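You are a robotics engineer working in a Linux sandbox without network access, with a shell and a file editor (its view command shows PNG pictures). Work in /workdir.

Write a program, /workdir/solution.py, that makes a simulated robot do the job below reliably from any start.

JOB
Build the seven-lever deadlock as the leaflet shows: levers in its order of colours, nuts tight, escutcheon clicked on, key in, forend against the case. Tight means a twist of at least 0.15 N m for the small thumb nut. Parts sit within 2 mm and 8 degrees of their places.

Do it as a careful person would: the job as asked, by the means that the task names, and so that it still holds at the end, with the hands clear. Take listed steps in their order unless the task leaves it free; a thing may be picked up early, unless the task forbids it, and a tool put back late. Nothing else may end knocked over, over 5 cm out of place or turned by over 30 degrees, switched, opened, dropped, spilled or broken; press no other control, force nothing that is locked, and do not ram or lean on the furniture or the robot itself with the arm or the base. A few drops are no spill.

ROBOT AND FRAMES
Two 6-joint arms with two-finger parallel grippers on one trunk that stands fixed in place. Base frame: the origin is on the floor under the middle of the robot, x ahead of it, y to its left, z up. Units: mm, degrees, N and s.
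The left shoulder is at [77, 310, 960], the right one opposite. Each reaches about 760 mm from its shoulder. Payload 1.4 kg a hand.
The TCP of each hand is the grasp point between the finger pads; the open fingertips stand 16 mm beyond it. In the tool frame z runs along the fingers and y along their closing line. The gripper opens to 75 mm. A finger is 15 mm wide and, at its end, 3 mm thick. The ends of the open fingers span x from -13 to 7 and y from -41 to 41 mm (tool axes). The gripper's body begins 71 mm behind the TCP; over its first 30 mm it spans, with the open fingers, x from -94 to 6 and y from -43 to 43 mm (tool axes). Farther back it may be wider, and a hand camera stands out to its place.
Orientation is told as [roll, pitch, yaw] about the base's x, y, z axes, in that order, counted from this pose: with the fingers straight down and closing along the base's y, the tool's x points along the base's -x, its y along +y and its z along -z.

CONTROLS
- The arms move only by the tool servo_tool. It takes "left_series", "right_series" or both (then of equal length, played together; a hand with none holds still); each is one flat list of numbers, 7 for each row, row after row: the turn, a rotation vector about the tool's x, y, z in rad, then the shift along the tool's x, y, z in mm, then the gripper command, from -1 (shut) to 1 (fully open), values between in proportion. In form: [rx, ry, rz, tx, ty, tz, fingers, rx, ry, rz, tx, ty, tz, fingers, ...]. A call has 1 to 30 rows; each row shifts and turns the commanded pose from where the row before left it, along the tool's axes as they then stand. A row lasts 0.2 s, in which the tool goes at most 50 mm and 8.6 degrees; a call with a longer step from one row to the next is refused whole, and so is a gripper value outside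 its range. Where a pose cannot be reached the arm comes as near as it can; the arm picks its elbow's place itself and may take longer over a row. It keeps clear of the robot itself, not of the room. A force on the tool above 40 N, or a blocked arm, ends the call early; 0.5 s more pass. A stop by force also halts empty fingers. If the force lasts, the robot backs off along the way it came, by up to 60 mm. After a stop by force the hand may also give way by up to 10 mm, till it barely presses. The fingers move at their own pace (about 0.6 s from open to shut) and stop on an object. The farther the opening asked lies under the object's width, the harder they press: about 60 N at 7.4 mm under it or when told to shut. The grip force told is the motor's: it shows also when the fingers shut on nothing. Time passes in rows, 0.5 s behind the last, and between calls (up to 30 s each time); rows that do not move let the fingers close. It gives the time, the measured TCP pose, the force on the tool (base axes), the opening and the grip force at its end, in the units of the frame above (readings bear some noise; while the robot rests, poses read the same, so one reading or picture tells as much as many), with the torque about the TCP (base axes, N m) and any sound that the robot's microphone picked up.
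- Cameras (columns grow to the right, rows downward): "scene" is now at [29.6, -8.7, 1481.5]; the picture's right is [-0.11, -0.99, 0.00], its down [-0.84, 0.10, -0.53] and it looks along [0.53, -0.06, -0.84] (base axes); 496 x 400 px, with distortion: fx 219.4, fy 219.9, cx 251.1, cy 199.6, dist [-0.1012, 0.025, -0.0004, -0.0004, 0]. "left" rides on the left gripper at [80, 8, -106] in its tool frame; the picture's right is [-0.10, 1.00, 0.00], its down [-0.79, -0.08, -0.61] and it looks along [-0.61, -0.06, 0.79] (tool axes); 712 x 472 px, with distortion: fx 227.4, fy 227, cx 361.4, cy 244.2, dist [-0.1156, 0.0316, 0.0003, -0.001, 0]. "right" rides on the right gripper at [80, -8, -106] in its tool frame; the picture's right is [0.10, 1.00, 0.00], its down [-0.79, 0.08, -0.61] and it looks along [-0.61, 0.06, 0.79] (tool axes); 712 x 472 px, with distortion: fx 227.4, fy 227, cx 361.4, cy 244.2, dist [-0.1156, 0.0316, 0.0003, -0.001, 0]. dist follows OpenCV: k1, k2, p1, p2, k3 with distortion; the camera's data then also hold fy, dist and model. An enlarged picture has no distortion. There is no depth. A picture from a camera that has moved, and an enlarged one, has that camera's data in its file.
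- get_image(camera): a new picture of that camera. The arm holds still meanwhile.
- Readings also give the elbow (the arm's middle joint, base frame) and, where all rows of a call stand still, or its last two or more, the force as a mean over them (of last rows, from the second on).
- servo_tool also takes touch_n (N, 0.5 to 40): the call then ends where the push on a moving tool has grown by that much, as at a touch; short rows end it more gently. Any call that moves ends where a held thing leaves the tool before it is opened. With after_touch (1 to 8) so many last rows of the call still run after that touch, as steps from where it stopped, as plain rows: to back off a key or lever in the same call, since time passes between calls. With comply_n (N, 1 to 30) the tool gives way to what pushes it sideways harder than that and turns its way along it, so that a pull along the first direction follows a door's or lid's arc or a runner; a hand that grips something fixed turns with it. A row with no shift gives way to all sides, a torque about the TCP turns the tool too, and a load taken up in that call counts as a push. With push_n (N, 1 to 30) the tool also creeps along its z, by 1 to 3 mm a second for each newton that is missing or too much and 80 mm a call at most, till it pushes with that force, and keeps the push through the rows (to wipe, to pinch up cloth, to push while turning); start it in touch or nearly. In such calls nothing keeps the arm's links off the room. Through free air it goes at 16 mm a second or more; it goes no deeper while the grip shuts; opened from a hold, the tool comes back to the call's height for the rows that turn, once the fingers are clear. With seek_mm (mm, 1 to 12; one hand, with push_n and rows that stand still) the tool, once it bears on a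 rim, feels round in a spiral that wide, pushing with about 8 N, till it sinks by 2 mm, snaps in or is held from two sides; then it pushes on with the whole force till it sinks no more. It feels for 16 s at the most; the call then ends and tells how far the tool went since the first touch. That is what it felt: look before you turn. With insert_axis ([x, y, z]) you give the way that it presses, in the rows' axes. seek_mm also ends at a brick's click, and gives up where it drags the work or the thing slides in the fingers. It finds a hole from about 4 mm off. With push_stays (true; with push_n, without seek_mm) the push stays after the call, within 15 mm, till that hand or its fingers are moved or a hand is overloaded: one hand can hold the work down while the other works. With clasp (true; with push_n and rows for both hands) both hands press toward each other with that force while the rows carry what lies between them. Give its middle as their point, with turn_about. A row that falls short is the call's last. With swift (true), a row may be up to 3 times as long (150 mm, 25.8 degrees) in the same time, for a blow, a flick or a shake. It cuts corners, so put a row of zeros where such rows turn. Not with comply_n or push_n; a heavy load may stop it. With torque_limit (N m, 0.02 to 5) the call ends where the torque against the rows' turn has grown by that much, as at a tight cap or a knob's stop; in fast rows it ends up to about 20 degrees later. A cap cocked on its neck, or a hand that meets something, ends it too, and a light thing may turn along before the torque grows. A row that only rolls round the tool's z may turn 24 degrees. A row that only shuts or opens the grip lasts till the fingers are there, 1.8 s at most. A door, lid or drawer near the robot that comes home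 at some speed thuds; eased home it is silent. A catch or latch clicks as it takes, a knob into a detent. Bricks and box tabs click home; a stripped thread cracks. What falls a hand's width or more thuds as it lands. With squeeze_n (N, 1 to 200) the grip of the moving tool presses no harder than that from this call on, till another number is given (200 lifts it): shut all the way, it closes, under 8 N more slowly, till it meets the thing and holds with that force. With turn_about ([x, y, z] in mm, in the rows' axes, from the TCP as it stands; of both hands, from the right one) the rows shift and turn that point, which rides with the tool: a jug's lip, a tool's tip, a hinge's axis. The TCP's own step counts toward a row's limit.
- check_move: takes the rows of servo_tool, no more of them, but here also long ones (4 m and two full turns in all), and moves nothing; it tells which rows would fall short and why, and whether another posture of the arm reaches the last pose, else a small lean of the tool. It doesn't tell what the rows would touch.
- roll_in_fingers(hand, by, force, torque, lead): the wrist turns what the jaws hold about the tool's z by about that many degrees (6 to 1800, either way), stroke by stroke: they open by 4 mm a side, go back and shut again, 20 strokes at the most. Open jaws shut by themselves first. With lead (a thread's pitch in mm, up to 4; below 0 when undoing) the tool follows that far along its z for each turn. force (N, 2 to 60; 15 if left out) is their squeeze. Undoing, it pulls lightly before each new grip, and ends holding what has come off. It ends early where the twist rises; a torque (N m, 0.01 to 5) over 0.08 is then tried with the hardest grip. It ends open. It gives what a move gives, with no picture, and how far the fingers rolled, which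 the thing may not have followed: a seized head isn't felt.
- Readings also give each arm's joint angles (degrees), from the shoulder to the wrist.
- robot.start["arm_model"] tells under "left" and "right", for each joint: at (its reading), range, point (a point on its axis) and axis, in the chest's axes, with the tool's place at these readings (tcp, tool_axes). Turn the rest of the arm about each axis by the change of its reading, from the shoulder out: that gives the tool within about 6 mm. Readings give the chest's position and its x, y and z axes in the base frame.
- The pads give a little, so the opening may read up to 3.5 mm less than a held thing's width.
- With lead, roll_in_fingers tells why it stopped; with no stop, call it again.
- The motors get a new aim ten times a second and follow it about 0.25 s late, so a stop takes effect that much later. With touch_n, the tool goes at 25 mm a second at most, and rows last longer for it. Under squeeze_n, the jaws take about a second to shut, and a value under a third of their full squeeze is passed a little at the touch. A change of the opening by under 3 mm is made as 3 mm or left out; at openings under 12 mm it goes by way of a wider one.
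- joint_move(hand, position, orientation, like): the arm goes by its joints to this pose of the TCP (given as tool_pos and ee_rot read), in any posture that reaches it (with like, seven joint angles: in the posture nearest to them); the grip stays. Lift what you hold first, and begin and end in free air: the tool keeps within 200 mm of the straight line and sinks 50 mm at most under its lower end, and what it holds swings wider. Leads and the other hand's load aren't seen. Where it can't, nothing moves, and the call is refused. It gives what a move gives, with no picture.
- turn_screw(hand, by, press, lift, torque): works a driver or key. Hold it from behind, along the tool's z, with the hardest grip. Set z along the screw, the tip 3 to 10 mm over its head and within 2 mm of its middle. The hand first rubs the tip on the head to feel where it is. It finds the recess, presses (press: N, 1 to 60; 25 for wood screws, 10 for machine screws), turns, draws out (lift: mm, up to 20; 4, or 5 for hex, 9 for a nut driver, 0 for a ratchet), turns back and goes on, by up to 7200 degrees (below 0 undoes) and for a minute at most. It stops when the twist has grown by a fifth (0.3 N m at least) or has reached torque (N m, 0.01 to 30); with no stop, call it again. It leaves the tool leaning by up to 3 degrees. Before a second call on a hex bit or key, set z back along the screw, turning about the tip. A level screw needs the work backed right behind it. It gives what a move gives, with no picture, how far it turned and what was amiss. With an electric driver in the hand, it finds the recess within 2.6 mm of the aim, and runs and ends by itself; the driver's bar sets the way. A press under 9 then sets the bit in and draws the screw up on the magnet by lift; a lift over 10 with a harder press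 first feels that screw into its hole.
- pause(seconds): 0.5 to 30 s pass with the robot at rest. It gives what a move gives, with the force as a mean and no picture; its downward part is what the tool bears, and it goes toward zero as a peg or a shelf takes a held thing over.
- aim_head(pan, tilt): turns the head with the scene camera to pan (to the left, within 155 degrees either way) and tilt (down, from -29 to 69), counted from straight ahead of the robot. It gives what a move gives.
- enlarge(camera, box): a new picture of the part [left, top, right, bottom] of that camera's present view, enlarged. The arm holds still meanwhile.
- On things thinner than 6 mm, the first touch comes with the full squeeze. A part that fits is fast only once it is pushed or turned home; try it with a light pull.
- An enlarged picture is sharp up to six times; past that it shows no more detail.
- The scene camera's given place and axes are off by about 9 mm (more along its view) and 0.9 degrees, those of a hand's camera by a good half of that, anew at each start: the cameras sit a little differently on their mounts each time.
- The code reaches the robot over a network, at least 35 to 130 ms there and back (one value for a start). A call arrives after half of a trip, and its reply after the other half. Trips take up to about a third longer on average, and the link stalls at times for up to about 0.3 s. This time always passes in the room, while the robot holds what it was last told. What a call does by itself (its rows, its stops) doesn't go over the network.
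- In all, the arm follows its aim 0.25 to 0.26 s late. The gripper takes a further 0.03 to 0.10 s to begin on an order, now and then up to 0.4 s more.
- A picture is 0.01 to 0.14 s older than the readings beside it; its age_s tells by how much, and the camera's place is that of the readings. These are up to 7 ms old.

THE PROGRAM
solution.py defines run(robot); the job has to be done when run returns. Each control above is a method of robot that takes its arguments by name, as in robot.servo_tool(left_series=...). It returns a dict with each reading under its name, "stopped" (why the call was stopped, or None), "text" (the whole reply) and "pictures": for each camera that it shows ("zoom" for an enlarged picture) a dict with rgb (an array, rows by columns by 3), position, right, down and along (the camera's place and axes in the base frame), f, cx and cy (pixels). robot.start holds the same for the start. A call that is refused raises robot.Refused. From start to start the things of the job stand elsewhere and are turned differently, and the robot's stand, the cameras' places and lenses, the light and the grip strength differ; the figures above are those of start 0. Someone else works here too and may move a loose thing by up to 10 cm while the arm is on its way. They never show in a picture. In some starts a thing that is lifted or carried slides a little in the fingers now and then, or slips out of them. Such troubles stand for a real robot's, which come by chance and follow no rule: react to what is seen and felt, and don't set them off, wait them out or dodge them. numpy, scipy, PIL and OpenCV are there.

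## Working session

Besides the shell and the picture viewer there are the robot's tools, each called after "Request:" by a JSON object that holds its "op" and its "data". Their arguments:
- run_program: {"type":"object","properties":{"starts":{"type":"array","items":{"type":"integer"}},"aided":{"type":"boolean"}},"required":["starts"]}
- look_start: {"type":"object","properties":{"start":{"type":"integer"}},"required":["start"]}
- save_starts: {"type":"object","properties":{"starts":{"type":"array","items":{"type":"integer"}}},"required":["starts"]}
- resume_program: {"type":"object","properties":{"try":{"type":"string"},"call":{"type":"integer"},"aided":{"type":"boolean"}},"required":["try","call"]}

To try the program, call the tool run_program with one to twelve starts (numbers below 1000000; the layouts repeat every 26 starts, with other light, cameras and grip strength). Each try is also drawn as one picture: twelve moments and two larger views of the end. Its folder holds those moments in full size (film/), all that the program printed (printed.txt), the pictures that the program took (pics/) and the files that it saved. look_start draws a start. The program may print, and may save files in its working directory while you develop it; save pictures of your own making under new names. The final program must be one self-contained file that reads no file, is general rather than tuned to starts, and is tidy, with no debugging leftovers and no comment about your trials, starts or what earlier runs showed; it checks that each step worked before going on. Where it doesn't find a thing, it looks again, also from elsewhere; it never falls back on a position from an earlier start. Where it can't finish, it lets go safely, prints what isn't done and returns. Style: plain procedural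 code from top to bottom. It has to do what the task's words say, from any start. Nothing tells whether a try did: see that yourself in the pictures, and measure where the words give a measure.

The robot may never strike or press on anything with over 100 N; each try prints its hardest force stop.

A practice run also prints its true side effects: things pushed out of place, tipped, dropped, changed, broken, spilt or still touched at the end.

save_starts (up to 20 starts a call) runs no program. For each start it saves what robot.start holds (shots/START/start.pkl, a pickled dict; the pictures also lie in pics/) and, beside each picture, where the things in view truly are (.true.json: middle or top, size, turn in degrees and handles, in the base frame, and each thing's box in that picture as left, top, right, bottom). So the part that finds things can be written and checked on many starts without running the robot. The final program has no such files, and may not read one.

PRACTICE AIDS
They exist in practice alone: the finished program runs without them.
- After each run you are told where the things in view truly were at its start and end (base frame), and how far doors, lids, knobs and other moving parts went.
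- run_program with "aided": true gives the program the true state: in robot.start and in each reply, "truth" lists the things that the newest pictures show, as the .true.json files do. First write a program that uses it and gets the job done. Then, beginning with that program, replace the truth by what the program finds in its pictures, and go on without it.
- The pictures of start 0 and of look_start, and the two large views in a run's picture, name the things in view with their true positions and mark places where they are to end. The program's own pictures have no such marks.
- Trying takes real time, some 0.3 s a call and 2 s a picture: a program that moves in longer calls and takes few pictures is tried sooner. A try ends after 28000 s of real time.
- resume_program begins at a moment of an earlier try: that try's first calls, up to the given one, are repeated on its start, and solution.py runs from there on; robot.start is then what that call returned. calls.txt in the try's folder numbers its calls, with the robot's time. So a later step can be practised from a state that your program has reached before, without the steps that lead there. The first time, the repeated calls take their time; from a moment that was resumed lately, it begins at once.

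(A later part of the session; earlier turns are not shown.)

```bash
cd /workdir/dev; cat look.py
```

```text
from scipy.optimize import least_squares, linear_sum_assignment
from plan import *

# ---------------------------------------------------------------- finding things
# A thing has a kind, a pose, a shape, and a stand (a shape in its frame) while it rests on one.
TOP = flat(500, -10, TABLE)
TOP_HALF = (330, 570)
KIT = {"case": 1, "key": 1, "forend": 1, "cover": 1, "slide": 1, "lever": 7, "guide": 1, "escutcheon": 1, "nut": 2}


def stitch(pics, f):
    """Joins enlarged pictures of one camera into one."""
    low = np.min([-np.array([p["cx"], p["cy"]]) / p["f"] for p in pics], 0) * f
    high = np.max([(np.array(p["rgb"].shape[1::-1]) - (p["cx"], p["cy"])) / p["f"] for p in pics], 0) * f
    size = tuple(int(n) for n in high - low)
    total, weight = np.zeros((*size[::-1], 3), np.float32), np.zeros(size[::-1], np.float32)
    for p in pics:
        k = f / p["f"]
        M = np.array([[k, 0, -k * p["cx"] - low[0]], [0, k, -k * p["cy"] - low[1]]])
        fade = np.outer(*[np.minimum(np.arange(n), np.arange(n)[::-1]).clip(0, 20) for n in p["rgb"].shape[:2]])
        fade = cv2.warpAffine(fade.astype(np.float32), M, size) + 1e-4
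        total += fade[..., None] * cv2.warpAffine(p["rgb"], M, size, flags=cv2.INTER_CUBIC, borderMode=cv2.BORDER_REPLICATE)
        weight += fade
    return {**pics[0], "rgb": (total / weight[..., None]).round().astype(np.uint8), "f": f, "cx": -low[0], "cy": -low[1]}


def top_view():
    """The whole work top in one sharp view from the scene camera."""
    lens = S.lenses["scene"]
    rim = apply(TOP, [(x * TOP_HALF[0], y * TOP_HALF[1], z) for x in (-1, 1) for y in (-1, 0, 1) for z in (0, 40)])
    uv = np.clip(lens_pixels("scene", apply(inv(S.head), rim)), 0, lens["size"])
    tile = lens["size"] * max(lens["f"] / 1250, 1 / 6)
    low, high = uv.min(0), uv.max(0) - tile
    xs, ys = (np.linspace(a, b, int(np.ceil((b - a) / t / 0.92)) + 1) for a, b, t in zip(low, high, tile))
    pics = [enlarge("scene", np.array([x, y]), np.array([x, y]) + tile) for y in ys for x in xs]
    return {**make_view(stitch(pics, 1300.0)), "pose": S.head, "name": "scene"}


def lay_flat(C, thing, T, z):
    """The level pose at height z that shows to the camera at C as T (camera frame) does."""
    W = C @ T
    mid = corners(looks(thing), np.eye(4)).mean(0) * (thing.kind != "leaflet")
    origin, seen = C[:3, 3], apply(W, mid)
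    level = pose(R=W[:3, :3]) if thing.kind == "leaflet" else flat(yaw=yaw_of(W))
    return shifted(level, origin + (seen - origin) * (z + mid[2] - origin[2]) / (seen[2] - origin[2]) - apply(level, mid))


def face_colour(view, T, spots):
    """The median log colour at spots of a face with pose T (camera frame)."""
    uv = np.clip(np.round(pixels(view, apply(T, spots))).astype(int), 0, view["size"] - 1)
    return np.log(np.median(view["rgb"][uv[:, 1], uv[:, 0]], 0) + 8.0)


def lever_colour(view, lever):
    """A lever's colour in a view of the scene camera, from the part of it that the robot does not hide."""
    spots = np.array([(x, y, LEVER) for x in (-18, -15, -12, -8, -4, 0, 24, 27) for y in (-5, -2, 2, 5)])
    C = inv(view["pose"])
    shown = ~hidden(apply(C, apply(lever.pose, spots) - (6, 0, 0)), apply(C, ROBOT["quads"]))
    return face_colour(view, C @ lever.pose, spots[shown] if shown.any() else spots[:4])


def colour_gaps(some, others):
    d = np.array(some)[:, None] - np.array(others)
    light = d.mean(2, keepdims=True)
    return ((d - light) ** 2).sum(2) + 0.2 * light[..., 0] ** 2


def overlap(a, b):
    """Whether two things would take the same room on the top."""
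    hulls = [cv2.convexHull(corners(t.shape, t.pose)[:, :2].astype(np.float32)) for t in (a, b)]
    return cv2.intersectConvexConvex(*hulls)[0] > 0.25 * min(cv2.contourArea(h) for h in hulls)


def sightings(view, kind, height, on_stand, centre, half, count):
    """Things of a kind that may be in the view at that height, within half of centre, each with its score."""
    C = inv(view["pose"])
    yaw, turn = (0, 0) if kind == "nut" else (-90, 30) if kind == "case" else (-90, 90) if on_stand and kind != "lever" else (0, 180)
    mark = placed(MARKS[kind] if on_stand or kind not in STANDS else SHAPES[kind], flat(yaw=yaw))
    found = []
    for guess in scan(view, mark, C @ flat(*centre[:2], height), half, turn, count=count):
        thing = SimpleNamespace(kind=kind, shape=SHAPES[kind], stand=STANDS[kind][1] if on_stand else None, built=kind == "case", sure=False)
        shape = thing.stand if on_stand and kind == "cover" else looks(thing)
        thing.seen, thing.score = search(view, shape, guess @ flat(yaw=yaw), 4, 0, (0.7, 0.7, 3, 5, 5, 6), apply(C, ROBOT["quads"]), 1)
        thing.pose = lay_flat(view["pose"], thing, thing.seen, height)
        found.append(thing)
    return found


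def first_places(view, kind, centre, half, count):
    """Sightings of things that lie as they were laid out."""
    return sightings(view, kind, TABLE + STANDS.get(kind, (0,))[0], kind in STANDS, centre, half, count)


def pick_out(view, found, count, known):
    """The best of the sightings that are neither hidden by known things nor in their place."""
    chosen = []
    for thing in sorted(found, key=lambda t: -t.score):
        if len(chosen) == count or thing.score < 0.5:
            break
        middle = apply(thing.seen, corners(thing.shape, np.eye(4)).mean(0, keepdims=True))
        behind = thing.kind != "case" and hidden(middle, screens(view, known + chosen))[0]
        if not behind and not any(overlap(thing, other) for other in known + chosen if other.kind != "leaflet"):
            chosen.append(thing)
    return chosen


def screens(view, things, side=None):
    """The faces of the things, and of that hand's fingers, in the view's frame."""
    quads = [ROBOT["quads"]] + [apply(t.pose, looks(t)["quads"]) for t in things]
    if side:
        quads.append(apply(hand(side), fingers(S.now[side + "_opening"])["quads"]))
    return apply(inv(view["pose"]), np.concatenate(quads))


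def survey():
    """Finds the leaflet, the case and all parts."""
    view = top_view()
    for kind, count in KIT.items():
        found = first_places(view, kind, TOP[:3, 3], TOP_HALF, 10 + 3 * count)
        S.things += pick_out(view, found, count, S.things)
    return view


def find_sheet(view):
    """The pose (camera frame) and score of the bright four-cornered sheet that has the leaflet's panels."""
    grey = cv2.GaussianBlur(view["rgb"].min(2), (0, 0), 0.7)
    K = np.array([[view["f"], 0, view["c"][0]], [0, view["f"], view["c"][1]], [0, 0, 1]])
    fits = [(np.eye(4), 0.0)]
    for level in range(60, 250, 8):
        for contour in cv2.findContours(np.uint8(grey > level), cv2.RETR_EXTERNAL, cv2.CHAIN_APPROX_SIMPLE)[0]:
            hull = cv2.convexHull(contour, clockwise=True)
            quad = cv2.approxPolyDP(hull, 0.02 * cv2.arcLength(hull, True), True)[:, 0].astype(float)
            if len(quad) == 4 and cv2.contourArea(hull) > 0.04 * view["f"] ** 2:
                quad = np.roll(quad, -np.argmax(quad[:, 1] - quad[:, 0]), 0)
                _, turn, shift = cv2.solvePnP(np.c_[SHEET, np.zeros(4)], quad, K, None, flags=cv2.SOLVEPNP_SQPNP)
                T = pose(shift.ravel(), rot(np.degrees(turn.ravel())))
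                fits.append(refine(view, SHAPES["leaflet"], T, T, (5, 5, 5, 20, 20, 30), reaches=(3, 2, 1.5, 1)))
    return max(fits, key=lambda fit: fit[1])


def read_leaflet():
    """Finds the leaflet, and gives the colours that it shows for the seven levers, first to last."""
    region = [(x, y, z) for x in (450, 1050) for y in (-480, 480) for z in (TABLE, TABLE + 320)]
    for least in (0.3, 0.5):
        view = look("scene", np.array(region))
        T, score = find_sheet(view)
        if score < least:
            return None
        region = corners(SHAPES["leaflet"], view["pose"] @ T, 25)
    leaflet = SimpleNamespace(kind="leaflet", shape=SHAPES["leaflet"], stand=None, built=False, seen=T)
    leaflet.pose = lay_flat(view["pose"], leaflet, T, TABLE)
    S.things.append(leaflet)
    lever = np.array([(32.5 + k, 51.5 - 0.33 * k + d, 0) for k in range(-4, 3) for d in (-1, 0, 1)])
    return [face_colour(view, T, lever + (PANEL_X + PANEL_W * (k % 6), PANEL_Y + PANEL_H * (2 - k // 6), 0)) for k in range(2, 9)]


def find_fingers(side):
    """Finds where the hand's camera sits, from its picture of the fingers."""
    arm = S.arms[side]
    poses = []
    for opening in (75, 45):
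        shape = fingers(set_jaws(side, opening))
        view = look(side, apply(hand(side), [(x, y, z) for x in (-35, 15) for y in (-58, 58) for z in (-25, 25)]))
        fits = [search(view, shape, inv(arm.mount) @ flat(z=z), 9, 0, (0.4, 0.4, 0.4, 4, 4, 4)) for z in (-5, 0, 5)]
        poses.append(max(fits, key=lambda fit: fit[1]))
    if min(score for _, score in poses) < 0.4:
        return False
    arm.mount = inv(blend(poses[0][0], poses[1][0], 0.5))
    return True


def viewpoints(side, point, maps, distance=100.0):
    """Joint angles at which the hand's camera has the point in view from well above."""
    found = []
    for yaw in range(-120, 121, 20):
        for lean in (0, -20, -40):
            T = tool_pose(point, yaw, lean) @ flat(-15 + 0.7 * lean, 0, -distance)
            q, room = inverse(side, T)
            if room > 8 and hand_room(maps, T, 75, "wide") > 35:
                found.append(q)
    return found


def look_round(point, radius):
    """A hand camera's view of the top within radius of the point, or None where no hand can have one."""
    maps = height_maps()
    for distance in (1.2 * radius, 1.2 * radius + 60, 1.2 * radius + 120):
        aim = np.array([np.clip(point[0], 250, 700), point[1], TABLE + 20])
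        options = [(side, q) for side in SIGN for q in viewpoints(side, aim, maps, distance)]
        if options:
            cameras = [(forward(side, q) @ S.arms[side].mount)[:3, 3] for side, q in options]
            costs = [np.linalg.norm(C[:2] - (max(point[0], 230), point[1])) + 60 * (side != S.working) for C, (side, _) in zip(cameras, options)]
            side, q = options[int(np.argmin(costs))]
            S.arms[side].opening = 75.0
            travel(side, forward(side, q), 25)
            return look(side, corners(block(-radius, radius, -radius, radius, 0, 30), flat(*point[:2], TABLE)))
    return None


def adjust(sights, mounts, head):
    """Fits the joints' offsets, the cameras' poses and the landmarks' places to all sights of the landmarks."""
    marks = list({id(thing): thing for _, _, thing, _ in sights}.values())
    start = [t.pose for t in marks]

    def unpack(x):
        for k, (side, arm) in enumerate(S.arms.items()):
            arm.offset = arm.usual = x[9 * k:9 * k + 6]
            arm.mount = pose(R=rot(x[9 * k + 6:9 * k + 9])) @ mounts[side]
        S.head = head @ pose(x[21:24], rot(x[18:21]))
        for thing, T, (dx, dy, yaw) in zip(marks, start, x[24:].reshape(-1, 3)):
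            thing.pose = T @ flat(dx, dy, 0, yaw)

    def errors(x):
        unpack(x)
        out = [x[:24] / np.r_[np.tile([0.7] + [1.5] * 5 + [0.4] * 3, 2), [0.6] * 3, 5, 5, 9]]
        for name, q, thing, seen in sights:
            C = S.head if name == "scene" else forward(name, q + S.arms[name].offset) @ S.arms[name].mount
            a, b = (corners(looks(thing), T) for T in (seen, inv(C) @ thing.pose))
            miss = (a[:, :2] / a[:, 2:] - b[:, :2] / b[:, 2:]) * a[:, 2].mean() / 1.5
            out.append(miss.ravel() / (1 + (miss ** 2).mean() / 4) ** 0.25)
        return np.concatenate(out)

    fit = least_squares(errors, np.zeros(24 + 3 * len(marks)), method="lm")
    return errors(fit.x)


def calibrate(view):
    """Looks at the case and some parts with each hand, to learn where the hands and the scene camera truly are."""
    case = of_kind("case")[0]
    mounts, head = {side: arm.mount for side, arm in S.arms.items()}, S.head
    sights = [("scene", None, case, case.seen)]
    for side in S.arms:
        maps, visited, tour = height_maps(), [], []
        options = viewpoints(side, apply(case.pose, (0, 0, 40)), maps)
        for _ in range(min(3, len(options))):
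            spacing = [min([np.linalg.norm(q - v) for v in visited], default=-abs(q[5])) for q in options]
            visited.append(options[int(np.argmax(spacing))])
            tour.append((case, visited[-1]))
        parts = [(t, viewpoints(side, t.pose[:3, 3], maps)) for t in of_kind("lever", "key", "slide") if t.pose[1, 3] * SIGN[side] > -100]
        parts = [(t, min(options, key=lambda q: abs(q[5]))) for t, options in parts if options]
        for _ in range(min(2, len(parts))):
            tour.append(max(parts, key=lambda part: min([gap(part[0].pose, t.pose)[0] for t, _ in tour], default=0)))
        for thing, q in tour:
            travel(side, forward(side, q), 30)
            known = sum(name == side for name, *_ in sights)
            radius = (45, 25, 20, 20, 20)[known]
            view = look(side, corners(looks(thing), thing.pose, (radius, radius, 0)))
            hide = screens(view, [], side)
            tilts = [(0, 0, 0)] + [(a, b, 0) for a in (-3, 3) for b in (-3, 3)] * (known == 0)
            fits = [search(view, looks(thing), inv(view["pose"]) @ thing.pose @ pose(R=rot(tilt)), radius, 7, (2, 2, 3, 8, 8, 8), hide) for tilt in tilts]
            seen, score = max(fits, key=lambda fit: fit[1])
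            if score > 0.5:
                if thing is not case:
                    sights.append(("scene", None, thing, thing.seen))
                sights.append((side, read_joints(side), thing, seen))
                adjust(sights, mounts, head)
        if sum(name == side for name, *_ in sights) < 2:
            raise Stuck(f"the {side} hand's camera does not find the case")
    for thing in S.things:
        if thing is not case:
            thing.pose = lay_flat(S.head, thing, thing.seen, thing.pose[2, 3])
    return sights


def near(point, without=None):
    return [t for t in S.things if t is not without and t is not S.held and np.linalg.norm(t.pose[:2, 3] - point[:2]) < 170]


def place_hand(side, T):
    """Takes it that the hand truly is at T."""
    S.arms[side].offset = inverse(side, T)[0] - read_joints(side)


def locate(side, thing, radius=9.0, turn=10.0):
    """Measures a loose thing's pose with a hand's camera; False where it is not there."""
    view = look(side, corners(looks(thing), thing.pose, (radius + 3, radius + 3, 0)))
    C, hide, spread = inv(view["pose"]), screens(view, near(thing.pose[:3, 3], thing), side), (0.5, 0.5, 4, 6, 6, 1.5)
    halves = (0, 180) if not thing.sure and thing.kind in ("guide", "escutcheon", "forend", "cover", "key") else (0,)
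    fits = [search(view, looks(thing), C @ thing.pose @ flat(yaw=yaw), radius, turn * (thing.kind != "nut"), spread, hide) for yaw in halves]
    T, score = fits[int(fits[-1][1] > fits[0][1] + 0.1 * (thing.stand is not None))]
    note("locate", thing, [f[1] for f in fits], inv(thing.pose) @ view["pose"] @ T)
    if score < (0.35 if thing.kind == "cover" else 0.45):
        return False
    if thing.kind == "lever" and not thing.sure:
        shapes = [lever_shape(cut) for cut in range(len(BELLIES))]
        (T, _), thing.shape = max(((refine(view, s, T, T, spread, hide, (2.5, 1.5, 1)), s) for s in shapes), key=lambda fit: fit[0][1])
    W, z = view["pose"] @ T, thing.pose[2, 3]
    place_hand(side, shifted(hand(side), (0, 0, z - W[2, 3])))
    thing.pose, thing.sure = flat(W[0, 3], W[1, 3], z, yaw_of(W)), True
    return True


def search_views(last):
    """Views in which to look for a lost thing, each with the middle and half size of what it shows."""
    if last is not None:
        yield look_round(last, 60), last, 60
        park()
        yield top_view(), TOP[:3, 3], TOP_HALF
    spots = [np.array([x, y, TABLE]) for x in (230, 400, 570, 720) for y in range(-425, 426, 170)]
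    for spot in spots if last is None else sorted(spots, key=lambda spot: np.linalg.norm(spot - last)):
        yield look_round(spot, 110), spot, 100


def find_missing():
    """Looks with the hands for the parts that the scene camera does not show."""
    views = search_views(None)
    while missing := [kind for kind, count in KIT.items() if len(of_kind(kind)) < count]:
        view, centre, half = next(views, (None, None, None))
        if centre is None:
            raise Stuck(f"the {missing[0]} is nowhere to be seen")
        for kind in missing if view else ():
            S.things += pick_out(view, first_places(view, kind, centre, half, 10), KIT[kind] - len(of_kind(kind)), S.things)


def find_again(thing):
    """Looks for a thing that is not where it was: round that place, on the whole top, then everywhere from close by."""
    others, last = [t for t in S.things if t is not thing], thing.pose[:3, 3]
    for view, centre, half in search_views(last):
        if view:
            found = [s for height in {TABLE, *ground(thing, last)} for s in sightings(view, thing.kind, height, False, centre, half, 12)]
            found += first_places(view, thing.kind, centre, half, 12) if thing.stand is not None else []
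            for sighting in pick_out(view, found, 1, others):
                note("found again", thing, sighting.score, sighting.pose, inv(thing.pose) @ sighting.pose)
                thing.pose, thing.stand, thing.sure = sighting.pose, sighting.stand, False
                return
    raise Stuck(f"the {thing.kind} is nowhere to be seen")


def ground(thing, point):
    """The heights at which a thing that fell at the point may lie."""
    i, j = ((point[:2] - MAP_LOW) / CELL).astype(int)
    top = height_maps(thing)["tight"]
    return [TABLE + round(top[j - r:j + r, i - r:i + r].max() / 10) for r in (8, 40)]


def lock_shape(without=None):
    """The case with all that is built into it, in the case's frame."""
    frame = inv(of_kind("case")[0].pose)
    return join(*[placed(looks(t), frame @ t.pose) for t in S.things if t.built and t is not without])


def look_at_lock(side):
    """Finds where the hand truly is from a picture of the lock; gives the view, or None where the lock does not show."""
    case = of_kind("case")[0]
    points = corners(SHAPES["case"], case.pose, (4, -8, 0))
    if S.held:
        points = np.vstack([points, corners(S.held.shape, hand(side) @ S.in_hand, 6)])
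    view = look(side, points)
    hide = screens(view, [t for t in near(case.pose[:3, 3]) if not t.built], side)
    if S.held:
        hide = np.concatenate([hide, apply(inv(S.arms[side].mount) @ S.in_hand, looks(S.held)["quads"])])
    guess, shape, spread = inv(view["pose"]) @ case.pose, lock_shape(), (0.3, 0.3, 0.6, 4, 4, 3)
    T, score = max(refine(view, shape, guess, guess, spread, hide), search(view, shape, guess, 6, 0, spread, hide, 1), key=lambda fit: fit[1])
    note("lock", score, inv(guess) @ T)
    if score < 0.4:
        return None
    view["pose"] = case.pose @ inv(T)
    place_hand(side, view["pose"] @ inv(S.arms[side].mount))
    return view


def find_in_hand(side, view):
    """Measures how the held thing sits in the fingers, where it shows well enough."""
    mount, thing = S.arms[side].mount, S.held
    hide, guess = screens(view, near(hand(side)[:3, 3]), side), inv(mount) @ S.in_hand
    spread = (1.5, 1.5, 1.5 if thing.kind != "nut" else 0.01, 2, 2, 2)
    T, score = refine(view, looks(thing), guess, guess, spread, hide)
    other, better = search(view, looks(thing), guess, 4, 4 * (thing.kind != "nut"), spread, hide, 2)
    if better > score + 0.03:
        T, score = other, better
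    note("in hand", thing, score, inv(guess) @ T)
    if score > 0.35:
        S.in_hand = mount @ T
```

```bash
cd /workdir/dev; cat grasp.py job.py harness.py sm.py lg.sh
```

```text
from look import *

# ---------------------------------------------------------------- choosing a grip and picking up
# For each kind: where the fingers go (x, y, height of their tips), the axis that they close along, the width there, and a cost.
GRIPS = {
    "guide": [(0, 0, 12, "x", 16, 0), (0, 0, 12, "y", 18, 0)],
    "slide": [(-5.5, 0, 11, "x", 4.9, 0), (-5.5, 0, 11, "y", 4.9, 2), (47, 0, 3, "y", 25.6, 1)],
    "lever": [(0, -2.5, -2, "x", 62, 0), (-8, 0, -2, "y", 24, 2), (23, 0, -2, "y", 24, 4)],
    "cover": [(0, 0, -1.5, "y", 58, 0), (-15, 0, -1.5, "y", 58, 1), (15, 0, -1.5, "y", 58, 1)],
    "nut": [(0, 0, 3, "round", 20.5, 0)],
    "escutcheon": [(0, 0, 7, "x", 21.6, 0), (0, 0, 7, "y", 26.6, 1)],
    "key": [(0, 0, 52, "x", 3.7, 0)],
    "forend": [(0, y, 24, "x", 4, abs(y) / 20) for y in (-36, -20, 0, 20)],
}
CLOSING = {"x": (90, -90), "y": (0, 180), "round": range(0, 360, 30)}
TIP_CORNERS = np.array([(-12.9, 0, 7), (-5.6, 0, 15.2), (-3, 0, 16), (5, 0, 16), (6.2, 0, 15.2)])
DROP = {"lever": 9.0, "cover": 4.0, "slide": 3.0, "nut": 8.0}    # how far above its seat a part may be let go
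SHORT = {"forend": 7.0}    # how far short of its seat a part is let go, to be pushed home
SQUEEZE = 40.0
HOVER = 35.0


def grips_of(thing, tilts):
    """The ways to hold a thing: the tool's pose in its frame, the width and a cost."""
    grips = []
    for x, y, tip, axis, width, cost in GRIPS[thing.kind]:
        tip = max(tip, TABLE + 0.4 - thing.pose[2, 3])
        for yaw in CLOSING[axis]:
            for lean in (0, -10, -17, -24, -31, -38, -45, 12, 25, 40):
                for tilt in tilts:
                    G = pose(R=rot((0, 0, yaw)) @ FINGERS_DOWN @ rot((tilt, 0, 0)) @ rot((0, lean, 0))) @ flat(-0.4, 0, -10)
                    low = tip - apply(G, TIP_CORNERS)[:, 2].min() - width / 2 * abs(np.tan(np.radians(tilt)))
                    awkward = 0.04 * abs(lean) + 0.01 * max(abs(lean) - 20, 0) ** 2 + 0.8 * abs(tilt)
                    grips.append(SimpleNamespace(pose=shifted(G, (x, y, low)), width=width / np.cos(np.radians(tilt)), cost=cost + awkward))
    return grips


def reach_cost(side, poses):
    room = min(inverse(side, T)[1] for T in poses)
    return np.inf if room < 5 else 0.4 * max(14 - room, 0)


def pick_cost(side, grip, P, maps):
    """What speaks against taking a thing at P with that grip, and the opening for it."""
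    T = P @ grip.pose
    cost = reach_cost(side, (T, shifted(T, (0, 0, HOVER))))
    if cost < np.inf:
        for spare, more in ((18, 0), (12, 1), (9, 3)):
            opening = min(grip.width + spare, 75)
            if min(hand_room(maps[0], T, opening, "near"), hand_room(maps[1], T, grip.width, "tight")) > 0.3:
                return cost + more, opening
    return np.inf, 0


def way_in(thing):
    """The direction from a part's seat to where it comes free."""
    return thing.seat[:3, 0 if thing.kind == "forend" else 2]


def release_height(maps, T, width):
    """How far above its seat a part has to be let go for the fingers to have room."""
    return max(-min(hand_room(maps, T, width + spare, "tight") for spare in (0, 3)), 0)


def seat_cost(side, grip, thing, maps):
    """What speaks against seating a thing with that grip, and the seat, turned as is best where it is round."""
    best = (np.inf, thing.seat)
    for yaw in CLOSING["round"] if thing.kind == "nut" else (0,):
        seat = thing.seat @ flat(yaw=yaw)
        T, entry = (shifted(seat @ grip.pose, way_in(thing) * d) for d in (SHORT.get(thing.kind, 0), thing.clear + 4))
        cost = reach_cost(side, (T, entry, shifted(entry, (0, 0, 15))))
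        if cost < best[0]:
            drop = release_height(maps, T, grip.width)
            tight = max(-hand_room(maps, T, grip.width + 3, "near") - drop, 0)
            if drop < DROP.get(thing.kind, 0.5):
                best = min(best, (cost + 0.8 * drop + 0.1 * min(tight, 20), seat), key=lambda option: option[0])
    return best


def free_spots(thing, top):
    """Places on the bare top where the thing and a hand would have room, those near the lock first."""
    size = np.linalg.norm(corners(thing.shape, np.eye(4))[:, :2], axis=1).max()
    room = cv2.distanceTransform(np.uint8(top[::4, ::4] == 0), cv2.DIST_L2, 3) * 4 * CELL
    spots = [np.array([x, y]) for x in range(260, 600, 25) for y in range(-300, 301, 25)]
    spots = [p for p in spots if room[tuple(((p - MAP_LOW) / CELL / 4).astype(int)[::-1])] > size + 20]
    return sorted(spots, key=lambda p: np.linalg.norm(p - (370, thing.seat[1, 3])))[:40]


def plan_for(thing):
    """The best grip that takes the thing to its seat, or else to a spot from which another grip does."""
    maps = (height_maps(), height_maps(thing))
    for tilts in ((0,), (0, -8, 8, -16, 16)):
        picks, seats = [], []
        for side in SIGN:
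            for grip in grips_of(thing, tilts):
                (here, opening), (there, seat) = pick_cost(side, grip, thing.pose, maps), seat_cost(side, grip, thing, maps[1])
                plan = SimpleNamespace(side=side, grip=grip, opening=opening, seat=seat, spot=None, here=here + grip.cost, there=there)
                picks += [plan] * bool(here < np.inf)
                seats += [plan] * bool(there < np.inf)
        direct = [plan for plan in picks if plan.there < np.inf]
        if direct:
            return min(direct, key=lambda plan: plan.here + plan.there + (plan.side != S.working))
    if thing.kind in ("key", "forend"):
        return None
    picks, seats = sorted(picks, key=lambda plan: plan.here)[:40], sorted(seats, key=lambda plan: plan.there + plan.grip.cost)[:12]
    options = []
    for spot in free_spots(thing, maps[1]["tight"]):
        for yaw in range(0, 360, 15):
            P = flat(*spot, TABLE, yaw)
            onward = min((plan.there + plan.grip.cost + reach_cost(plan.side, [P @ plan.grip.pose]) for plan in seats), default=np.inf)
            for plan in picks if onward < np.inf else ():
                T = P @ plan.grip.pose
                cost = onward + plan.here + reach_cost(plan.side, (T, shifted(T, (0, 0, HOVER))))
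                if cost < np.inf and hand_room(maps[1], shifted(T, (0, 0, 12)), plan.opening, "wide") > 0:
                    options.append((cost, P, plan))
                    break
    if not options:
        return None
    _, spot, plan = min(options, key=lambda option: option[0])
    plan.spot = spot
    return plan


def pick(thing, plan):
    """Takes the thing as planned; False where it is not where the plan has it, or was not caught."""
    side, expected = plan.side, thing.pose
    S.arms[side].opening = plan.opening
    travel(side, shifted(thing.pose @ plan.grip.pose, (0, 0, HOVER)))
    if not locate(side, thing):
        find_again(thing)
        return False
    mm, degrees = gap(expected, thing.pose)
    if mm > 6 or degrees > 8:
        return False
    T = thing.pose @ plan.grip.pose
    move(side, shifted(T, (0, 0, 14)), within=2.0)
    move(side, T, 3, within=1.3)
    if apply(T, TIP_CORNERS)[:, 2].min() < TABLE + 1:
        glide(side, line(side, T, shifted(T, (0, 0, -5)), 2), free=False)
        place_hand(side, shifted(hand(side), (0, 0, TABLE - apply(hand(side), TIP_CORNERS)[:, 2].min())))
    note("at grip", inv(T) @ hand(side))
    S.in_hand = inv(hand(side)) @ thing.pose
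    width = set_jaws(side, 0, SQUEEZE)
    note("gripped", width, plan.grip.width)
    if not max(plan.grip.width - 4, 0.8) < width < plan.grip.width + 3:
        set_jaws(side, plan.opening)
        move(side, shifted(T, (0, 0, HOVER)))
        return False
    S.in_hand = shifted(S.in_hand, (0, (inv(plan.grip.pose) - S.in_hand)[1, 3], 0))
    if thing.stand is not None:
        S.stands.append(placed(thing.stand, thing.pose))
    S.held, S.width, thing.stand = thing, width, None
    move(side, shifted(hand(side), (0, 0, 30 if thing.kind == "key" else 16)), 4)
    find_in_hand(side, look(side, corners(thing.shape, hand(side) @ S.in_hand, 10)))
    return True


def let_go(side, maps):
    """Takes the load off, opens as far as there is room, and lifts the hand clear."""
    T, width = hand(side), S.width + 0.6
    glide(side, [joints(side)] * 2, free=False)
    S.held.pose, S.held = T @ S.in_hand, None
    room = hand_room(maps, T, width + 3, "tight")
    set_jaws(side, width + max(s for s in (3, 5, 8, 12) if s == 3 or hand_room(maps, T, width + s + 1.5, "tight") >= min(room, 0)))
    move(side, shifted(T, (0, 0, 30)), 4)


def set_down(side, spot):
    """Puts the held thing on the bare top."""
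    thing, T = S.held, spot @ inv(S.in_hand)
    travel(side, shifted(T, (0, 0, 15)))
    glide(side, line(side, hand(side), shifted(T, (0, 0, -3)), 2), free=False)
    let_go(side, height_maps())
    thing.pose = flat(*thing.pose[:2, 3], TABLE, yaw_of(thing.pose))
from fit import *

# ---------------------------------------------------------------- the job


def begin(robot):
    S.robot, S.now = robot, dict(robot.start)
    S.things, S.stands, S.held, S.in_hand, S.working, S.clicks = [], [], None, None, None, 0
    pictures = robot.start["pictures"]
    S.lenses = {name: {"f": p["f"], "cx": p["cx"], "cy": p["cy"], "dist": p["dist"], "size": np.array(p["rgb"].shape[1::-1], float)}
                for name, p in pictures.items()}
    S.arms = {side: SimpleNamespace(offset=np.zeros(6), usual=np.zeros(6), bias=np.zeros(6), way=np.zeros(6), opening=75.0, lost=False,
                                    mount=inv(read_pose(S.now, side)) @ camera_pose(pictures[side])) for side in SIGN}
    for side in SIGN:
        anchor(side)
    for side in sorted(SIGN, key=lambda side: -S.now[side + "_tool_pos"][1] * SIGN[side]):
        S.working = side
        park()
    command("aim_head", pan=0, tilt=56)
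    S.head = camera_pose(command("get_image", camera="scene")["pictures"]["scene"])


def prepare():
    S.colours = read_leaflet()
    view = survey()
    for side in SIGN:
        find_fingers(side)
    calibrate(view)
    find_missing()
    for lever in of_kind("lever"):
        lever.colour = lever_colour({**view, "pose": S.head}, lever)


def build_order():
    """The parts in the leaflet's order, each with its seat in the lock's frame and how far from the seat it comes free."""
    levers = of_kind("lever")
    order = linear_sum_assignment(colour_gaps(S.colours, [lever.colour for lever in levers]))[1]
    steps = [(of_kind("guide")[0], flat(POCKET[0], POCKET[1] - 0.3, FLOOR + 0.7), 3.6), (of_kind("slide")[0], flat(13.5, PIVOT[1], FLOOR), PIVOT_TOP - FLOOR)]
    for k, i in enumerate(order):
        z = FLOOR + TAIL + k * LEVER
        steps.append((levers[i], flat(PIVOT[0] + 23, PIVOT[1], z), PIVOT_TOP - z))
    steps.append((of_kind("cover")[0], flat(z=RIM), STUD_TOP - RIM))
    steps += [(nut, flat(*stud, RIM + COVER), STUD_TOP - RIM - COVER) for nut, stud in zip(of_kind("nut"), STUDS)]
    steps.append((of_kind("escutcheon")[0], flat(*POCKET, RIM + COVER - 4), 4.0))
    steps.append((of_kind("key")[0], flat(POCKET[0], POCKET[1] + 3.45, FLOOR), RIM + COVER + 8 - FLOOR))
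    steps.append((of_kind("forend")[0], flat(52, 0, 18.5), 17.0))
    for thing, seat, clear in steps:
        thing.seat, thing.clear = of_kind("case")[0].pose @ seat, clear
    return [thing for thing, _, _ in steps]
import sys,pickle,time,traceback,os,json; sys.path.insert(0,'/workdir/dev')
import numpy as np, cv2
import full as F
from full import S
np.set_printoptions(precision=1,suppress=True,linewidth=200)
H=dict(calls=0,n=0,view=None,depth=0); LOG=open('log.txt','w'); os.makedirs('v',exist_ok=True); T0=time.time()
def fmt(x):
    if isinstance(x,np.ndarray) and x.shape==(4,4): return f"[{x[0,3]:.1f} {x[1,3]:.1f} {x[2,3]:.1f}|{' '.join(f'{a:.1f}' for a in F.rotvec(x[:3,:3]))}]"
    if isinstance(x,(float,np.floating)): return f'{x:.2f}'
    if hasattr(x,'kind'): return x.kind
    if isinstance(x,(tuple,list)): return '('+' '.join(fmt(a) for a in x[:8])+')'
    if isinstance(x,dict): return '{}'
    return str(x)
def note(*a): print(f"{H['calls']} {S.now['time_s']:.0f}s v{H['n']}",*[fmt(x) for x in a],file=LOG,flush=True)
F.note=note
def overlay(view,shape,T,screens,im,col):
    X,al=F.edge_points(shape,*F.outline(view,shape,T,screens,step=4))
    if not len(X): return
    P,uv,n=F.project_edges(view,T,X,al); off,w=F.nearest_edges(view,uv,n,1.0)
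    for p,ww in zip(uv,w): cv2.circle(im,(int(p[0]*16),int(p[1]*16)),12,col if ww>0.3 else (255,0,0),-1,cv2.LINE_AA,4)
def flush():
    v=H['view']; H['view']=None
    if v is None: return
    im=(255*(v['rgb']/255.)**.7).astype(np.uint8)
    fits=v.get('fits',{})
    if v['name']=='scene' and v['size'][0]>1000:
        for t in S.things: overlay(v,t.shape,F.inv(v['pose'])@t.pose if t.kind!='leaflet' else t.seen,None,im,(0,255,255))
    else:
        for k,(sh,T,scr,s) in enumerate(fits.values()):
            overlay(v,sh,T,scr,im,[(0,255,255),(255,255,0),(255,0,255)][k%3]); cv2.putText(im,f'{s:.2f}',(80+50*k,14),0,.5,(255,255,0),1)
    cv2.imwrite(f"v/{v['n']}.jpg",im[...,::-1])
    pickle.dump({**{k:v[k] for k in('f','c','pose','name','hand','opening')},'png':cv2.imencode('.jpg',v['rgb'],[1,97])[1],'fits':[(len(sh['ends']),T,s) for sh,T,scr,s in fits.values()],'held':v['held']},open(f"v/{v['n']}.pkl",'wb'))
def viewer(f):
    def g(*a,**k):
        flush(); v=f(*a,**k); H['n']+=1; v['n']=H['n']; H['view']=v; s=v['name']
        v['hand']=F.hand(s) if s!='scene' else None; v['opening']=S.now.get(s+'_opening'); v['held']=S.held and S.held.kind; return v
    return g
F.look=viewer(F.look); F.top_view=viewer(F.top_view)
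_refine=F.refine
def refine(view,shape,T,prior,spread,screens=None,*a,**k):
    T,s=_refine(view,shape,T,prior,spread,screens,*a,**k); d=view.setdefault('fits',{}); key=len(shape['ends'])
    if key not in d or s>d[key][3]: d[key]=(shape,T,screens,s)
    return T,s
F.refine=refine
_command=F.command
def command(control,**a):
    H['calls']+=1; r=_command(control,**a)
    ex=[l for l in r['text'].split('\n') if not l.startswith(('left_','right_','chest','head','time','stops so far','stopped in')) and 'allow a turn' not in l and l.strip()]
    if r.get('stopped') or (ex and control not in('enlarge','get_image')): note('!',control,str(r.get('stopped'))[:110],' / '.join(ex)[:300])
    return r
F.command=command
def save(name):
    d={k:v for k,v in vars(S).items() if k!='robot'}; d['now']={k:v for k,v in S.now.items() if k not in('pictures','truth')}
    pickle.dump((d,H['calls'],H['n']),open(f"cp_{H['calls']}.pkl",'wb')); note('CHECKPOINT',name,f'real {time.time()-T0:.0f}')
def load(robot,path):
    d,H['calls'],H['n']=pickle.load(open(path,'rb')); vars(S).update(d); S.robot=robot; S.now.update(robot.start)
    for t in S.things:
        if t.kind!='lever': t.shape=F.SHAPES[t.kind]
def guard(f):
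    def run(robot):
        try: f(robot)
        except Exception: print(traceback.format_exc()[-900:]); LOG.write(traceback.format_exc())
        flush(); LOG.flush()
    return run
GL=[]
_glide=F.glide
def glide(side,goals,free=True,extra=0.0,**o):
    arm=S.arms[side]; q0=F.joints(side); a0=arm.aim.copy(); b0=arm.bias.copy(); r=_glide(side,goals,free,extra,**o); q1=F.joints(side)
    with open('glide.txt','a') as f, np.printoptions(precision=2,floatmode='fixed',sign=' '):
        print(H['calls'],side[0],len(goals),'F' if free else 'C','want',goals[-1]-q0,'err',q1-goals[-1],'lag',arm.aim-F.read_joints(side),'mm',(F.hand(side)-F.forward(side,goals[-1]))[:3,3].round(1),'f',np.array(S.now[side+'_wrist_force']).round(0),file=f)
    return r
F.glide=glide
def photo(n=3,sides=('left','right'),dist=60):
    case=F.of_kind('case')[0]
    for side in sides:
        maps=F.height_maps(); opts=F.viewpoints(side,F.apply(case.pose,(0,0,40)),maps,dist); vis=[]
        for _ in range(min(n,len(opts))):
            sp=[min([np.linalg.norm(q-v) for v in vis],default=-abs(q[5])) for q in opts]; vis.append(opts[int(np.argmax(sp))])
            S.arms[side].opening=75; F.travel(side,F.forward(side,vis[-1]),20); F.look_at_lock(side)
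import sys,glob,re
# sm.py RUN [starts]: one line a part
for r in sorted(glob.glob(f'/workdir/runs/{int(sys.argv[1]):03d}_start*')):
    if len(sys.argv)>2 and r.split('start')[-1] not in sys.argv[2:]: continue
    print('==',r.split('/')[-1],end=''); cur=None; cnt={}
    def fl():
        global cnt
        if cnt: print(' '+' '.join(f'{k}{v}' for k,v in cnt.items()),end=''); cnt={}
    for l in open(r+'/log.txt'):
        w=l.split()
        if len(w)<4 or not w[0].isdigit():
            if 'Error' in l or 'Stuck' in l or 'Refused' in l or 'full.py' in l: fl(); print('\n   '+l.strip()[-110:],end='')
            continue
        k=w[3]; rest=' '.join(w[4:])
        if k=='plan': fl(); print(f"\n{w[0]:>3} {w[2]} {w[4][:3]} {w[5][0]}{'' if w[-1]=='None' else ' STAGE'}",end='')
        elif k=='locate': s=re.findall(r'\(([^)]*)\)',rest)[0]; print(' L'+s.replace('0.','.').replace(' ','/'),end='')
        elif k in('peck','sink','height','nip','run'): cnt[k[0]]=cnt.get(k[0],0)+1
        elif k=='seated': fl(); print(' ='+' '.join(w[5:]).replace('0.','.'),end='')
        elif k in('lock','in','at','gripped','CHECKPOINT','before','press','poke','poked'): pass
        else: fl(); print(f" <{w[0]} {k} {rest[:90]}>",end='')
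    fl(); print()
#!/bin/bash
# lg.sh RUN [grep -v pattern]
f=$(ls -d /workdir/runs/*${1/_/_start})/log.txt
grep -vE "${2:- lock | in hand }" $f | cut -d' ' -f1,3- | cut -c1-${3:-130}
```

```bash
cd /workdir/dev; cat fit.py
```

```text
from grasp import *

# ---------------------------------------------------------------- putting parts in


def off_seat(side, thing):
    """How far the held part is from its seat along the way in, and its greatest miss across that way."""
    own = corners(thing.shape, np.eye(4))[:4] * (0.7, 0.7, 1) if thing.kind != "nut" else np.zeros((1, 3))
    miss = apply(hand(side) @ S.in_hand, own) - apply(thing.seat, own)
    along = miss @ way_in(thing)
    return along.mean(), np.linalg.norm(miss - np.outer(along, way_in(thing)), axis=1).max()


def hand_for(thing, distance):
    """The hand's pose that has the held part so far from its seat."""
    return shifted(thing.seat, way_in(thing) * distance) @ inv(S.in_hand)


def sight_held(side):
    """Measures where the hand and its part truly are."""
    view = look_at_lock(side)
    if view:
        find_in_hand(side, view)


def peck(side, thing, aim, depth):
    """Brings the held part up to its way in, always from the same side, and on to depth before aim; gives the arm's miss."""
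    def at(distance):
        return inverse(side, shifted(aim, way_in(thing) * distance) @ inv(S.in_hand))[0]

    start, entry = at(thing.clear + 4.5), at(thing.clear)
    aside = np.where(start - entry < -0.05, -1, 1) * (0.4, 0, 0, 0, 0.3, 1.0)
    goals = [start + aside * s for s in (0, 0.5, 1, 1, 0.5, 0, 0)]
    glide(side, goals + [at(d) for d in np.linspace(thing.clear + 4.5, depth, 8)[1:]], free=False)
    return hand(side) @ S.in_hand


def feed_in(side, thing):
    """Tries the held part at its way in, correcting each try by the last, till it enters."""
    lead, turn, way = np.zeros(3), 0.0, way_in(thing)
    across = np.delete(thing.seat[:3, :3], 0 if thing.kind == "forend" else 2, 1)
    for k in range(16):
        spiral = 0.4 * np.sqrt(max(k - 3, 0)) * across @ (np.cos(2.4 * k), np.sin(2.4 * k))
        aim = pose(thing.seat[:3, 3] + spiral + lead, rot(way * turn) @ thing.seat[:3, :3])
        depth = thing.clear + (-6 if k else 2)
        P = peck(side, thing, aim, depth)
        miss = P[:3, 3] - thing.seat[:3, 3] - spiral
        lead -= 0.8 * (miss - way * (miss @ way if k else depth))
        turn -= 0.8 * rotvec(P[:3, :3] @ thing.seat[:3, :3].T) @ way
        sight_held(side)
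        distance, miss = off_seat(side, thing)
        note("peck", k, distance - thing.clear, inv(thing.seat) @ hand(side) @ S.in_hand)
        if k and (distance < thing.clear - 2.2 or thing.kind == "escutcheon" and miss < 0.7):
            return True
    return False


def wiggle(side, thing, start, end, radius):
    """Takes the held part from start to end along its way in, circling and twisting a little so that it finds its fit."""
    rows = 28 if radius else 6
    across = np.delete(thing.seat[:3, :3], 0 if thing.kind == "forend" else 2, 1)
    stop = thing.seat[:3, 0] * 3.0 * (thing.kind == "slide")
    goals = []
    for k in range(1, rows + 1):
        size = radius * min(k / 22, (rows - k) / 3, 1)
        centre = thing.seat[:3, 3] + stop + way_in(thing) * (start + (end - start) * min(k / 5, 1))
        P = pose(centre + size * across @ (np.cos(k * 0.9), np.sin(k * 0.9)), rot(way_in(thing) * 0.6 * size * np.sin(k * 0.55)) @ thing.seat[:3, :3])
        goals.append(inverse(side, P @ inv(S.in_hand))[0])
    return glide(side, goals, free=False)


def sink(side, thing, goal):
    """Lowers the held part under a light push till it is no farther than goal from its seat; False where it sticks."""
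    stalls, after = 0, off_seat(side, thing)[0]
    while after > goal + 1.2:
        if stalls and after < goal + (3.5 if thing.kind == "lever" else 2):
            break
        if stalls == 3:
            return False
        before = after
        wiggle(side, thing, before, max(before - 9, goal - (1 if thing.kind in SHORT else 4)), (0, 3, 6)[stalls])
        after, miss = off_seat(side, thing)
        note("sink", stalls, before, after, miss, S.now[side + "_wrist_force"])
        stalls = 0 if after < before - 4 else stalls + 1
    return True


def press(side, force, point):
    """Leans on what the hand touches at the point with a force (N), then eases off."""
    start, load = hand(side), load_angles(side, force, point)
    goal = inverse(side, shifted(start, 3 * force / np.linalg.norm(force)))[0]
    if glide(side, [goal] * 20, False, np.outer(np.r_[np.linspace(0, 1, 17), 1, 1, 1], load)):
        note("press", force, S.now[side + "_wrist_force"], (hand(side) - start)[:3, 3], S.clicks)
        glide(side, [goal] * 8, False, np.outer(1 - eased(8), load))


def click_on(side, thing):
    """Presses the held part home, harder each time, till it clicks."""
    clicks = S.clicks
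    for force in (14, 21, 29):
        press(side, -force * way_in(thing), (hand(side) @ S.in_hand)[:3, 3])
        sight_held(side)
        note("pressed", force, S.clicks, off_seat(side, thing))
        if S.clicks > clicks:
            return True
    return False


def poke(point, way, gone, force):
    """Pushes with the shut fingertips at the point, along way, over a distance and then with a force."""
    maps, options = height_maps(), []
    for side in SIGN:
        for yaw in range(0, 360, 15):
            for lean in (0, -15, -30, -45, 15, 30):
                T = tool_pose((0, 0, 0), yaw, lean)
                tips = apply(T, np.concatenate([FINGER_POINTS, FINGER_POINTS * (1, -1, 1)]))
                tips = tips[tips[:, 2] < tips[:, 2].min() + 14]
                first = tips[tips @ way > (tips @ way).max() - 0.3].mean(0)
                T = shifted(T, point - first - 6 * way)
                cost = reach_cost(side, (T, shifted(T, (0, 0, 25)), shifted(T, way * (gone + 6))))
                if cost < np.inf and first[2] < tips[:, 2].min() + 5 and hand_room(maps, T, 0, "tight") > 1:
                    options.append((cost + 0.03 * abs(lean) + 3 * abs(T[:3, 1] @ way) + 2 * (side != S.working), side, T))
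    if not options:
        raise Stuck("no fingertip reaches the place to push")
    _, side, T = min(options, key=lambda option: option[0])
    note("poke", side, T)
    S.arms[side].opening = 0.0
    travel(side, shifted(T, (0, 0, 25)))
    look_at_lock(side)
    move(side, T, 4, within=1.5)
    glide(side, line(side, T, shifted(T, way * (gone + 6)), 1.5), free=False)
    press(side, force * way, point)
    note("poked", (hand(side) - T)[:3, 3])
    move(side, T, 3)
    move(side, shifted(T, (0, 0, 30)), 5)
    return side


def measure_seated(side, thing):
    """Looks at a part in the lock; gives its pose in its seat's frame, or None where it does not show there."""
    set_jaws(side, 75)
    view = look_at_lock(side)
    if view is None:
        return None
    guess, hide = inv(view["pose"]) @ thing.seat, screens(view, near(thing.seat[:3, 3], thing), side)
    starts = [guess @ pose(inv(thing.seat)[:3, :3] @ way_in(thing) * d) for d in np.arange(0, thing.clear + 3, 2.5)]
    fits = [refine(view, looks(thing), T, T, (2, 2, 2, 1, 1, 1.5), hide, (4, 2.5, 1.5, 1)) for T in starts]
    T, score = max(fits, key=lambda fit: fit[1])
    note("seated", thing, score, fits[0][1], inv(guess) @ T)
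    return inv(guess) @ T if score > 0.3 else None


def put_in(side, thing, width):
    """Takes the held part to its seat and lets it go there."""
    maps = height_maps()
    travel(side, shifted(hand_for(thing, thing.clear + 4), (0, 0, 6)))
    for _ in range(4):
        sight_held(side)
        if feed_in(side, thing):
            goal = 5.0 if thing.kind == "nut" else SHORT.get(thing.kind) or release_height(maps, hand_for(thing, 0), width)
            if click_on(side, thing) if thing.kind == "escutcheon" else sink(side, thing, goal):
                note("before release", goal, off_seat(side, thing))
                return let_go(side, maps)
        move(side, shifted(hand(side), way_in(thing) * (thing.clear + 3 - off_seat(side, thing)[0])), 3)
    raise Stuck(f"the {thing.kind} does not go in")


def install(thing):
    """Fetches a part and puts it in, by way of the bare top where it has to be taken anew."""
    for _ in range(10):
        plan = plan_for(thing)
        if plan is None:
            raise Stuck(f"no hand can take the {thing.kind} to its place")
        side = plan.side
        note("plan", thing, side, plan.grip.pose, plan.here, plan.there, plan.opening, plan.spot)
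        try:
            if not pick(thing, plan):
                continue
            if plan.spot is not None:
                set_down(side, plan.spot)
                continue
            thing.seat = plan.seat
            put_in(side, thing, plan.grip.width)
        except Slipped:
            thing.pose, S.held = hand(side) @ S.in_hand, None
            note("SLIPPED", thing, thing.pose)
            find_again(thing)
            continue
        if thing.kind == "forend":
            side = poke(apply(thing.pose, (2, 0, 28)), -way_in(thing), SHORT["forend"], 6)
        measure_seated(side, thing)
        thing.pose = shifted(thing.seat, (0, 0, 5.0 * (thing.kind == "nut")))
        thing.built = True
        return
    raise Stuck(f"the {thing.kind} cannot be taken")


# ---------------------------------------------------------------- the nuts


def stroke_for(nut):
    """The arm, and the poses of its longest clockwise stroke round a nut at its seat."""
    maps, best = height_maps(nut), (0, None, None)
    for side in SIGN:
        for lean in (0, -15, -25, -35, -45, 15, 30):
            G = pose(R=FINGERS_DOWN @ rot((0, lean, 0))) @ flat(-0.4, 0, -10)
            G = shifted(G, (0, 0, 3 - apply(G, TIP_CORNERS)[:, 2].min()))
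            run = []
            for yaw in np.arange(180, -181, -7.5):
                T = flat(*nut.seat[:3, 3], yaw) @ G
                free = reach_cost(side, (T, shifted(T, (0, 0, 20)))) < 2.5 and hand_room(maps, T, 36, "near") > 1
                run = run[-24:] + [T] if free else []
                worth = len(run) - 0.08 * abs(lean) + 3 * (side == S.working) * (len(run) > 10)
                if len(run) > 3 and worth > best[0]:
                    best = (worth, side, run)
    if best[1] is None:
        raise Stuck("no hand can turn the nut")
    return best[1:]


def twist_on(side):
    """The clockwise twist about the vertical (N m) that the wrist exerts."""
    arm = S.arms[side]
    torque = STIFFNESS * np.radians(arm.aim - arm.bias - arm.way * FRICTION - read_joints(side))
    return -np.linalg.solve(jacobian(side, joints(side))[3:, 3:].T, torque[3:])[2]


def nut_height(side, nut):
    """Measures how far a nut on its stud stands above its seat."""
    view = look_at_lock(side)
    if view:
        guess = inv(view["pose"]) @ flat(*nut.seat[:2, 3], nut.pose[2, 3])
        T, _ = refine(view, nut.shape, guess, guess, (0.3, 0.3, 0.01, 0.5, 0.5, 3), screens(view, [], side))
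        nut.pose = flat(*nut.seat[:2, 3], (view["pose"] @ T)[2, 3])
    return nut.pose[2, 3] - nut.seat[2, 3]


def run_down(side, nut, stroke):
    """Turns a nut down with a grip so light that it slips when the nut seats; False where the nut does not get there."""
    heights, count = [], int(np.ceil(40 / len(stroke)))
    for _ in range(25):
        heights.append(nut_height(side, nut))
        note("height", heights[-1], S.now.get("truth") and [t["yaw"] for t in S.now["truth"] if "nut" in t["name"] and t["centre"][2] > 780])
        if len(heights) > 1 and heights[-2] - heights[-1] < 0.2 and heights[-1] < 1.5:
            return True
        if len(heights) > 4 and heights[-5] - heights[-1] < 0.4:
            return False
        for _ in range(count):
            poses = [shifted(T, (0, 0, max(heights[-1] - 0.5, 0))) for T in stroke]
            move(side, poses[0], 3, within=1.5)
            set_jaws(side, 0, 12)
            glide(side, [inverse(side, shifted(T, (0, 0, -2)))[0] for T in poses], free=False)
            set_jaws(side, 36)
            glide(side, [inverse(side, T)[0] for T in poses[::-1]])
    return False


def nip_up(side, nut, stroke):
    """Twists a seated nut with the hardest grip till it bears well over the twist asked for."""
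    centre = pose(nut.seat[:3, 3])
    for _ in range(8):
        move(side, stroke[0], 3, within=1.0)
        set_jaws(side, 0)
        start, turned, twist = hand(side), 0.0, 0.0
        while turned < 20 and twist < 0.3:
            turned += np.clip((0.38 - twist) / 0.175, 0.7, 2.0)
            glide(side, [inverse(side, centre @ flat(yaw=-turned) @ inv(centre) @ start)[0]] * 3, free=False)
            twist = twist_on(side)
            note("nip", turned, yaw_of(hand(side) @ inv(start)), twist, S.now[side + "_moment"][2], S.now[side + "_opening"])
        gripped = S.now[side + "_opening"] > 17
        glide(side, [joints(side)] * 2, free=False)
        set_jaws(side, 36)
        if twist >= 0.3 and gripped:
            return True
    return False


def tighten(nut):
    side, stroke = stroke_for(nut)
    note("stroke", side, len(stroke), stroke[0])
    S.arms[side].opening = 36.0
    travel(side, shifted(stroke[0], (0, 0, 22)))
    tight = run_down(side, nut, stroke) and nip_up(side, nut, stroke)
    move(side, shifted(hand(side), (0, 0, 25)), 5)
    if not tight:
        raise Stuck("a nut does not come tight")
```

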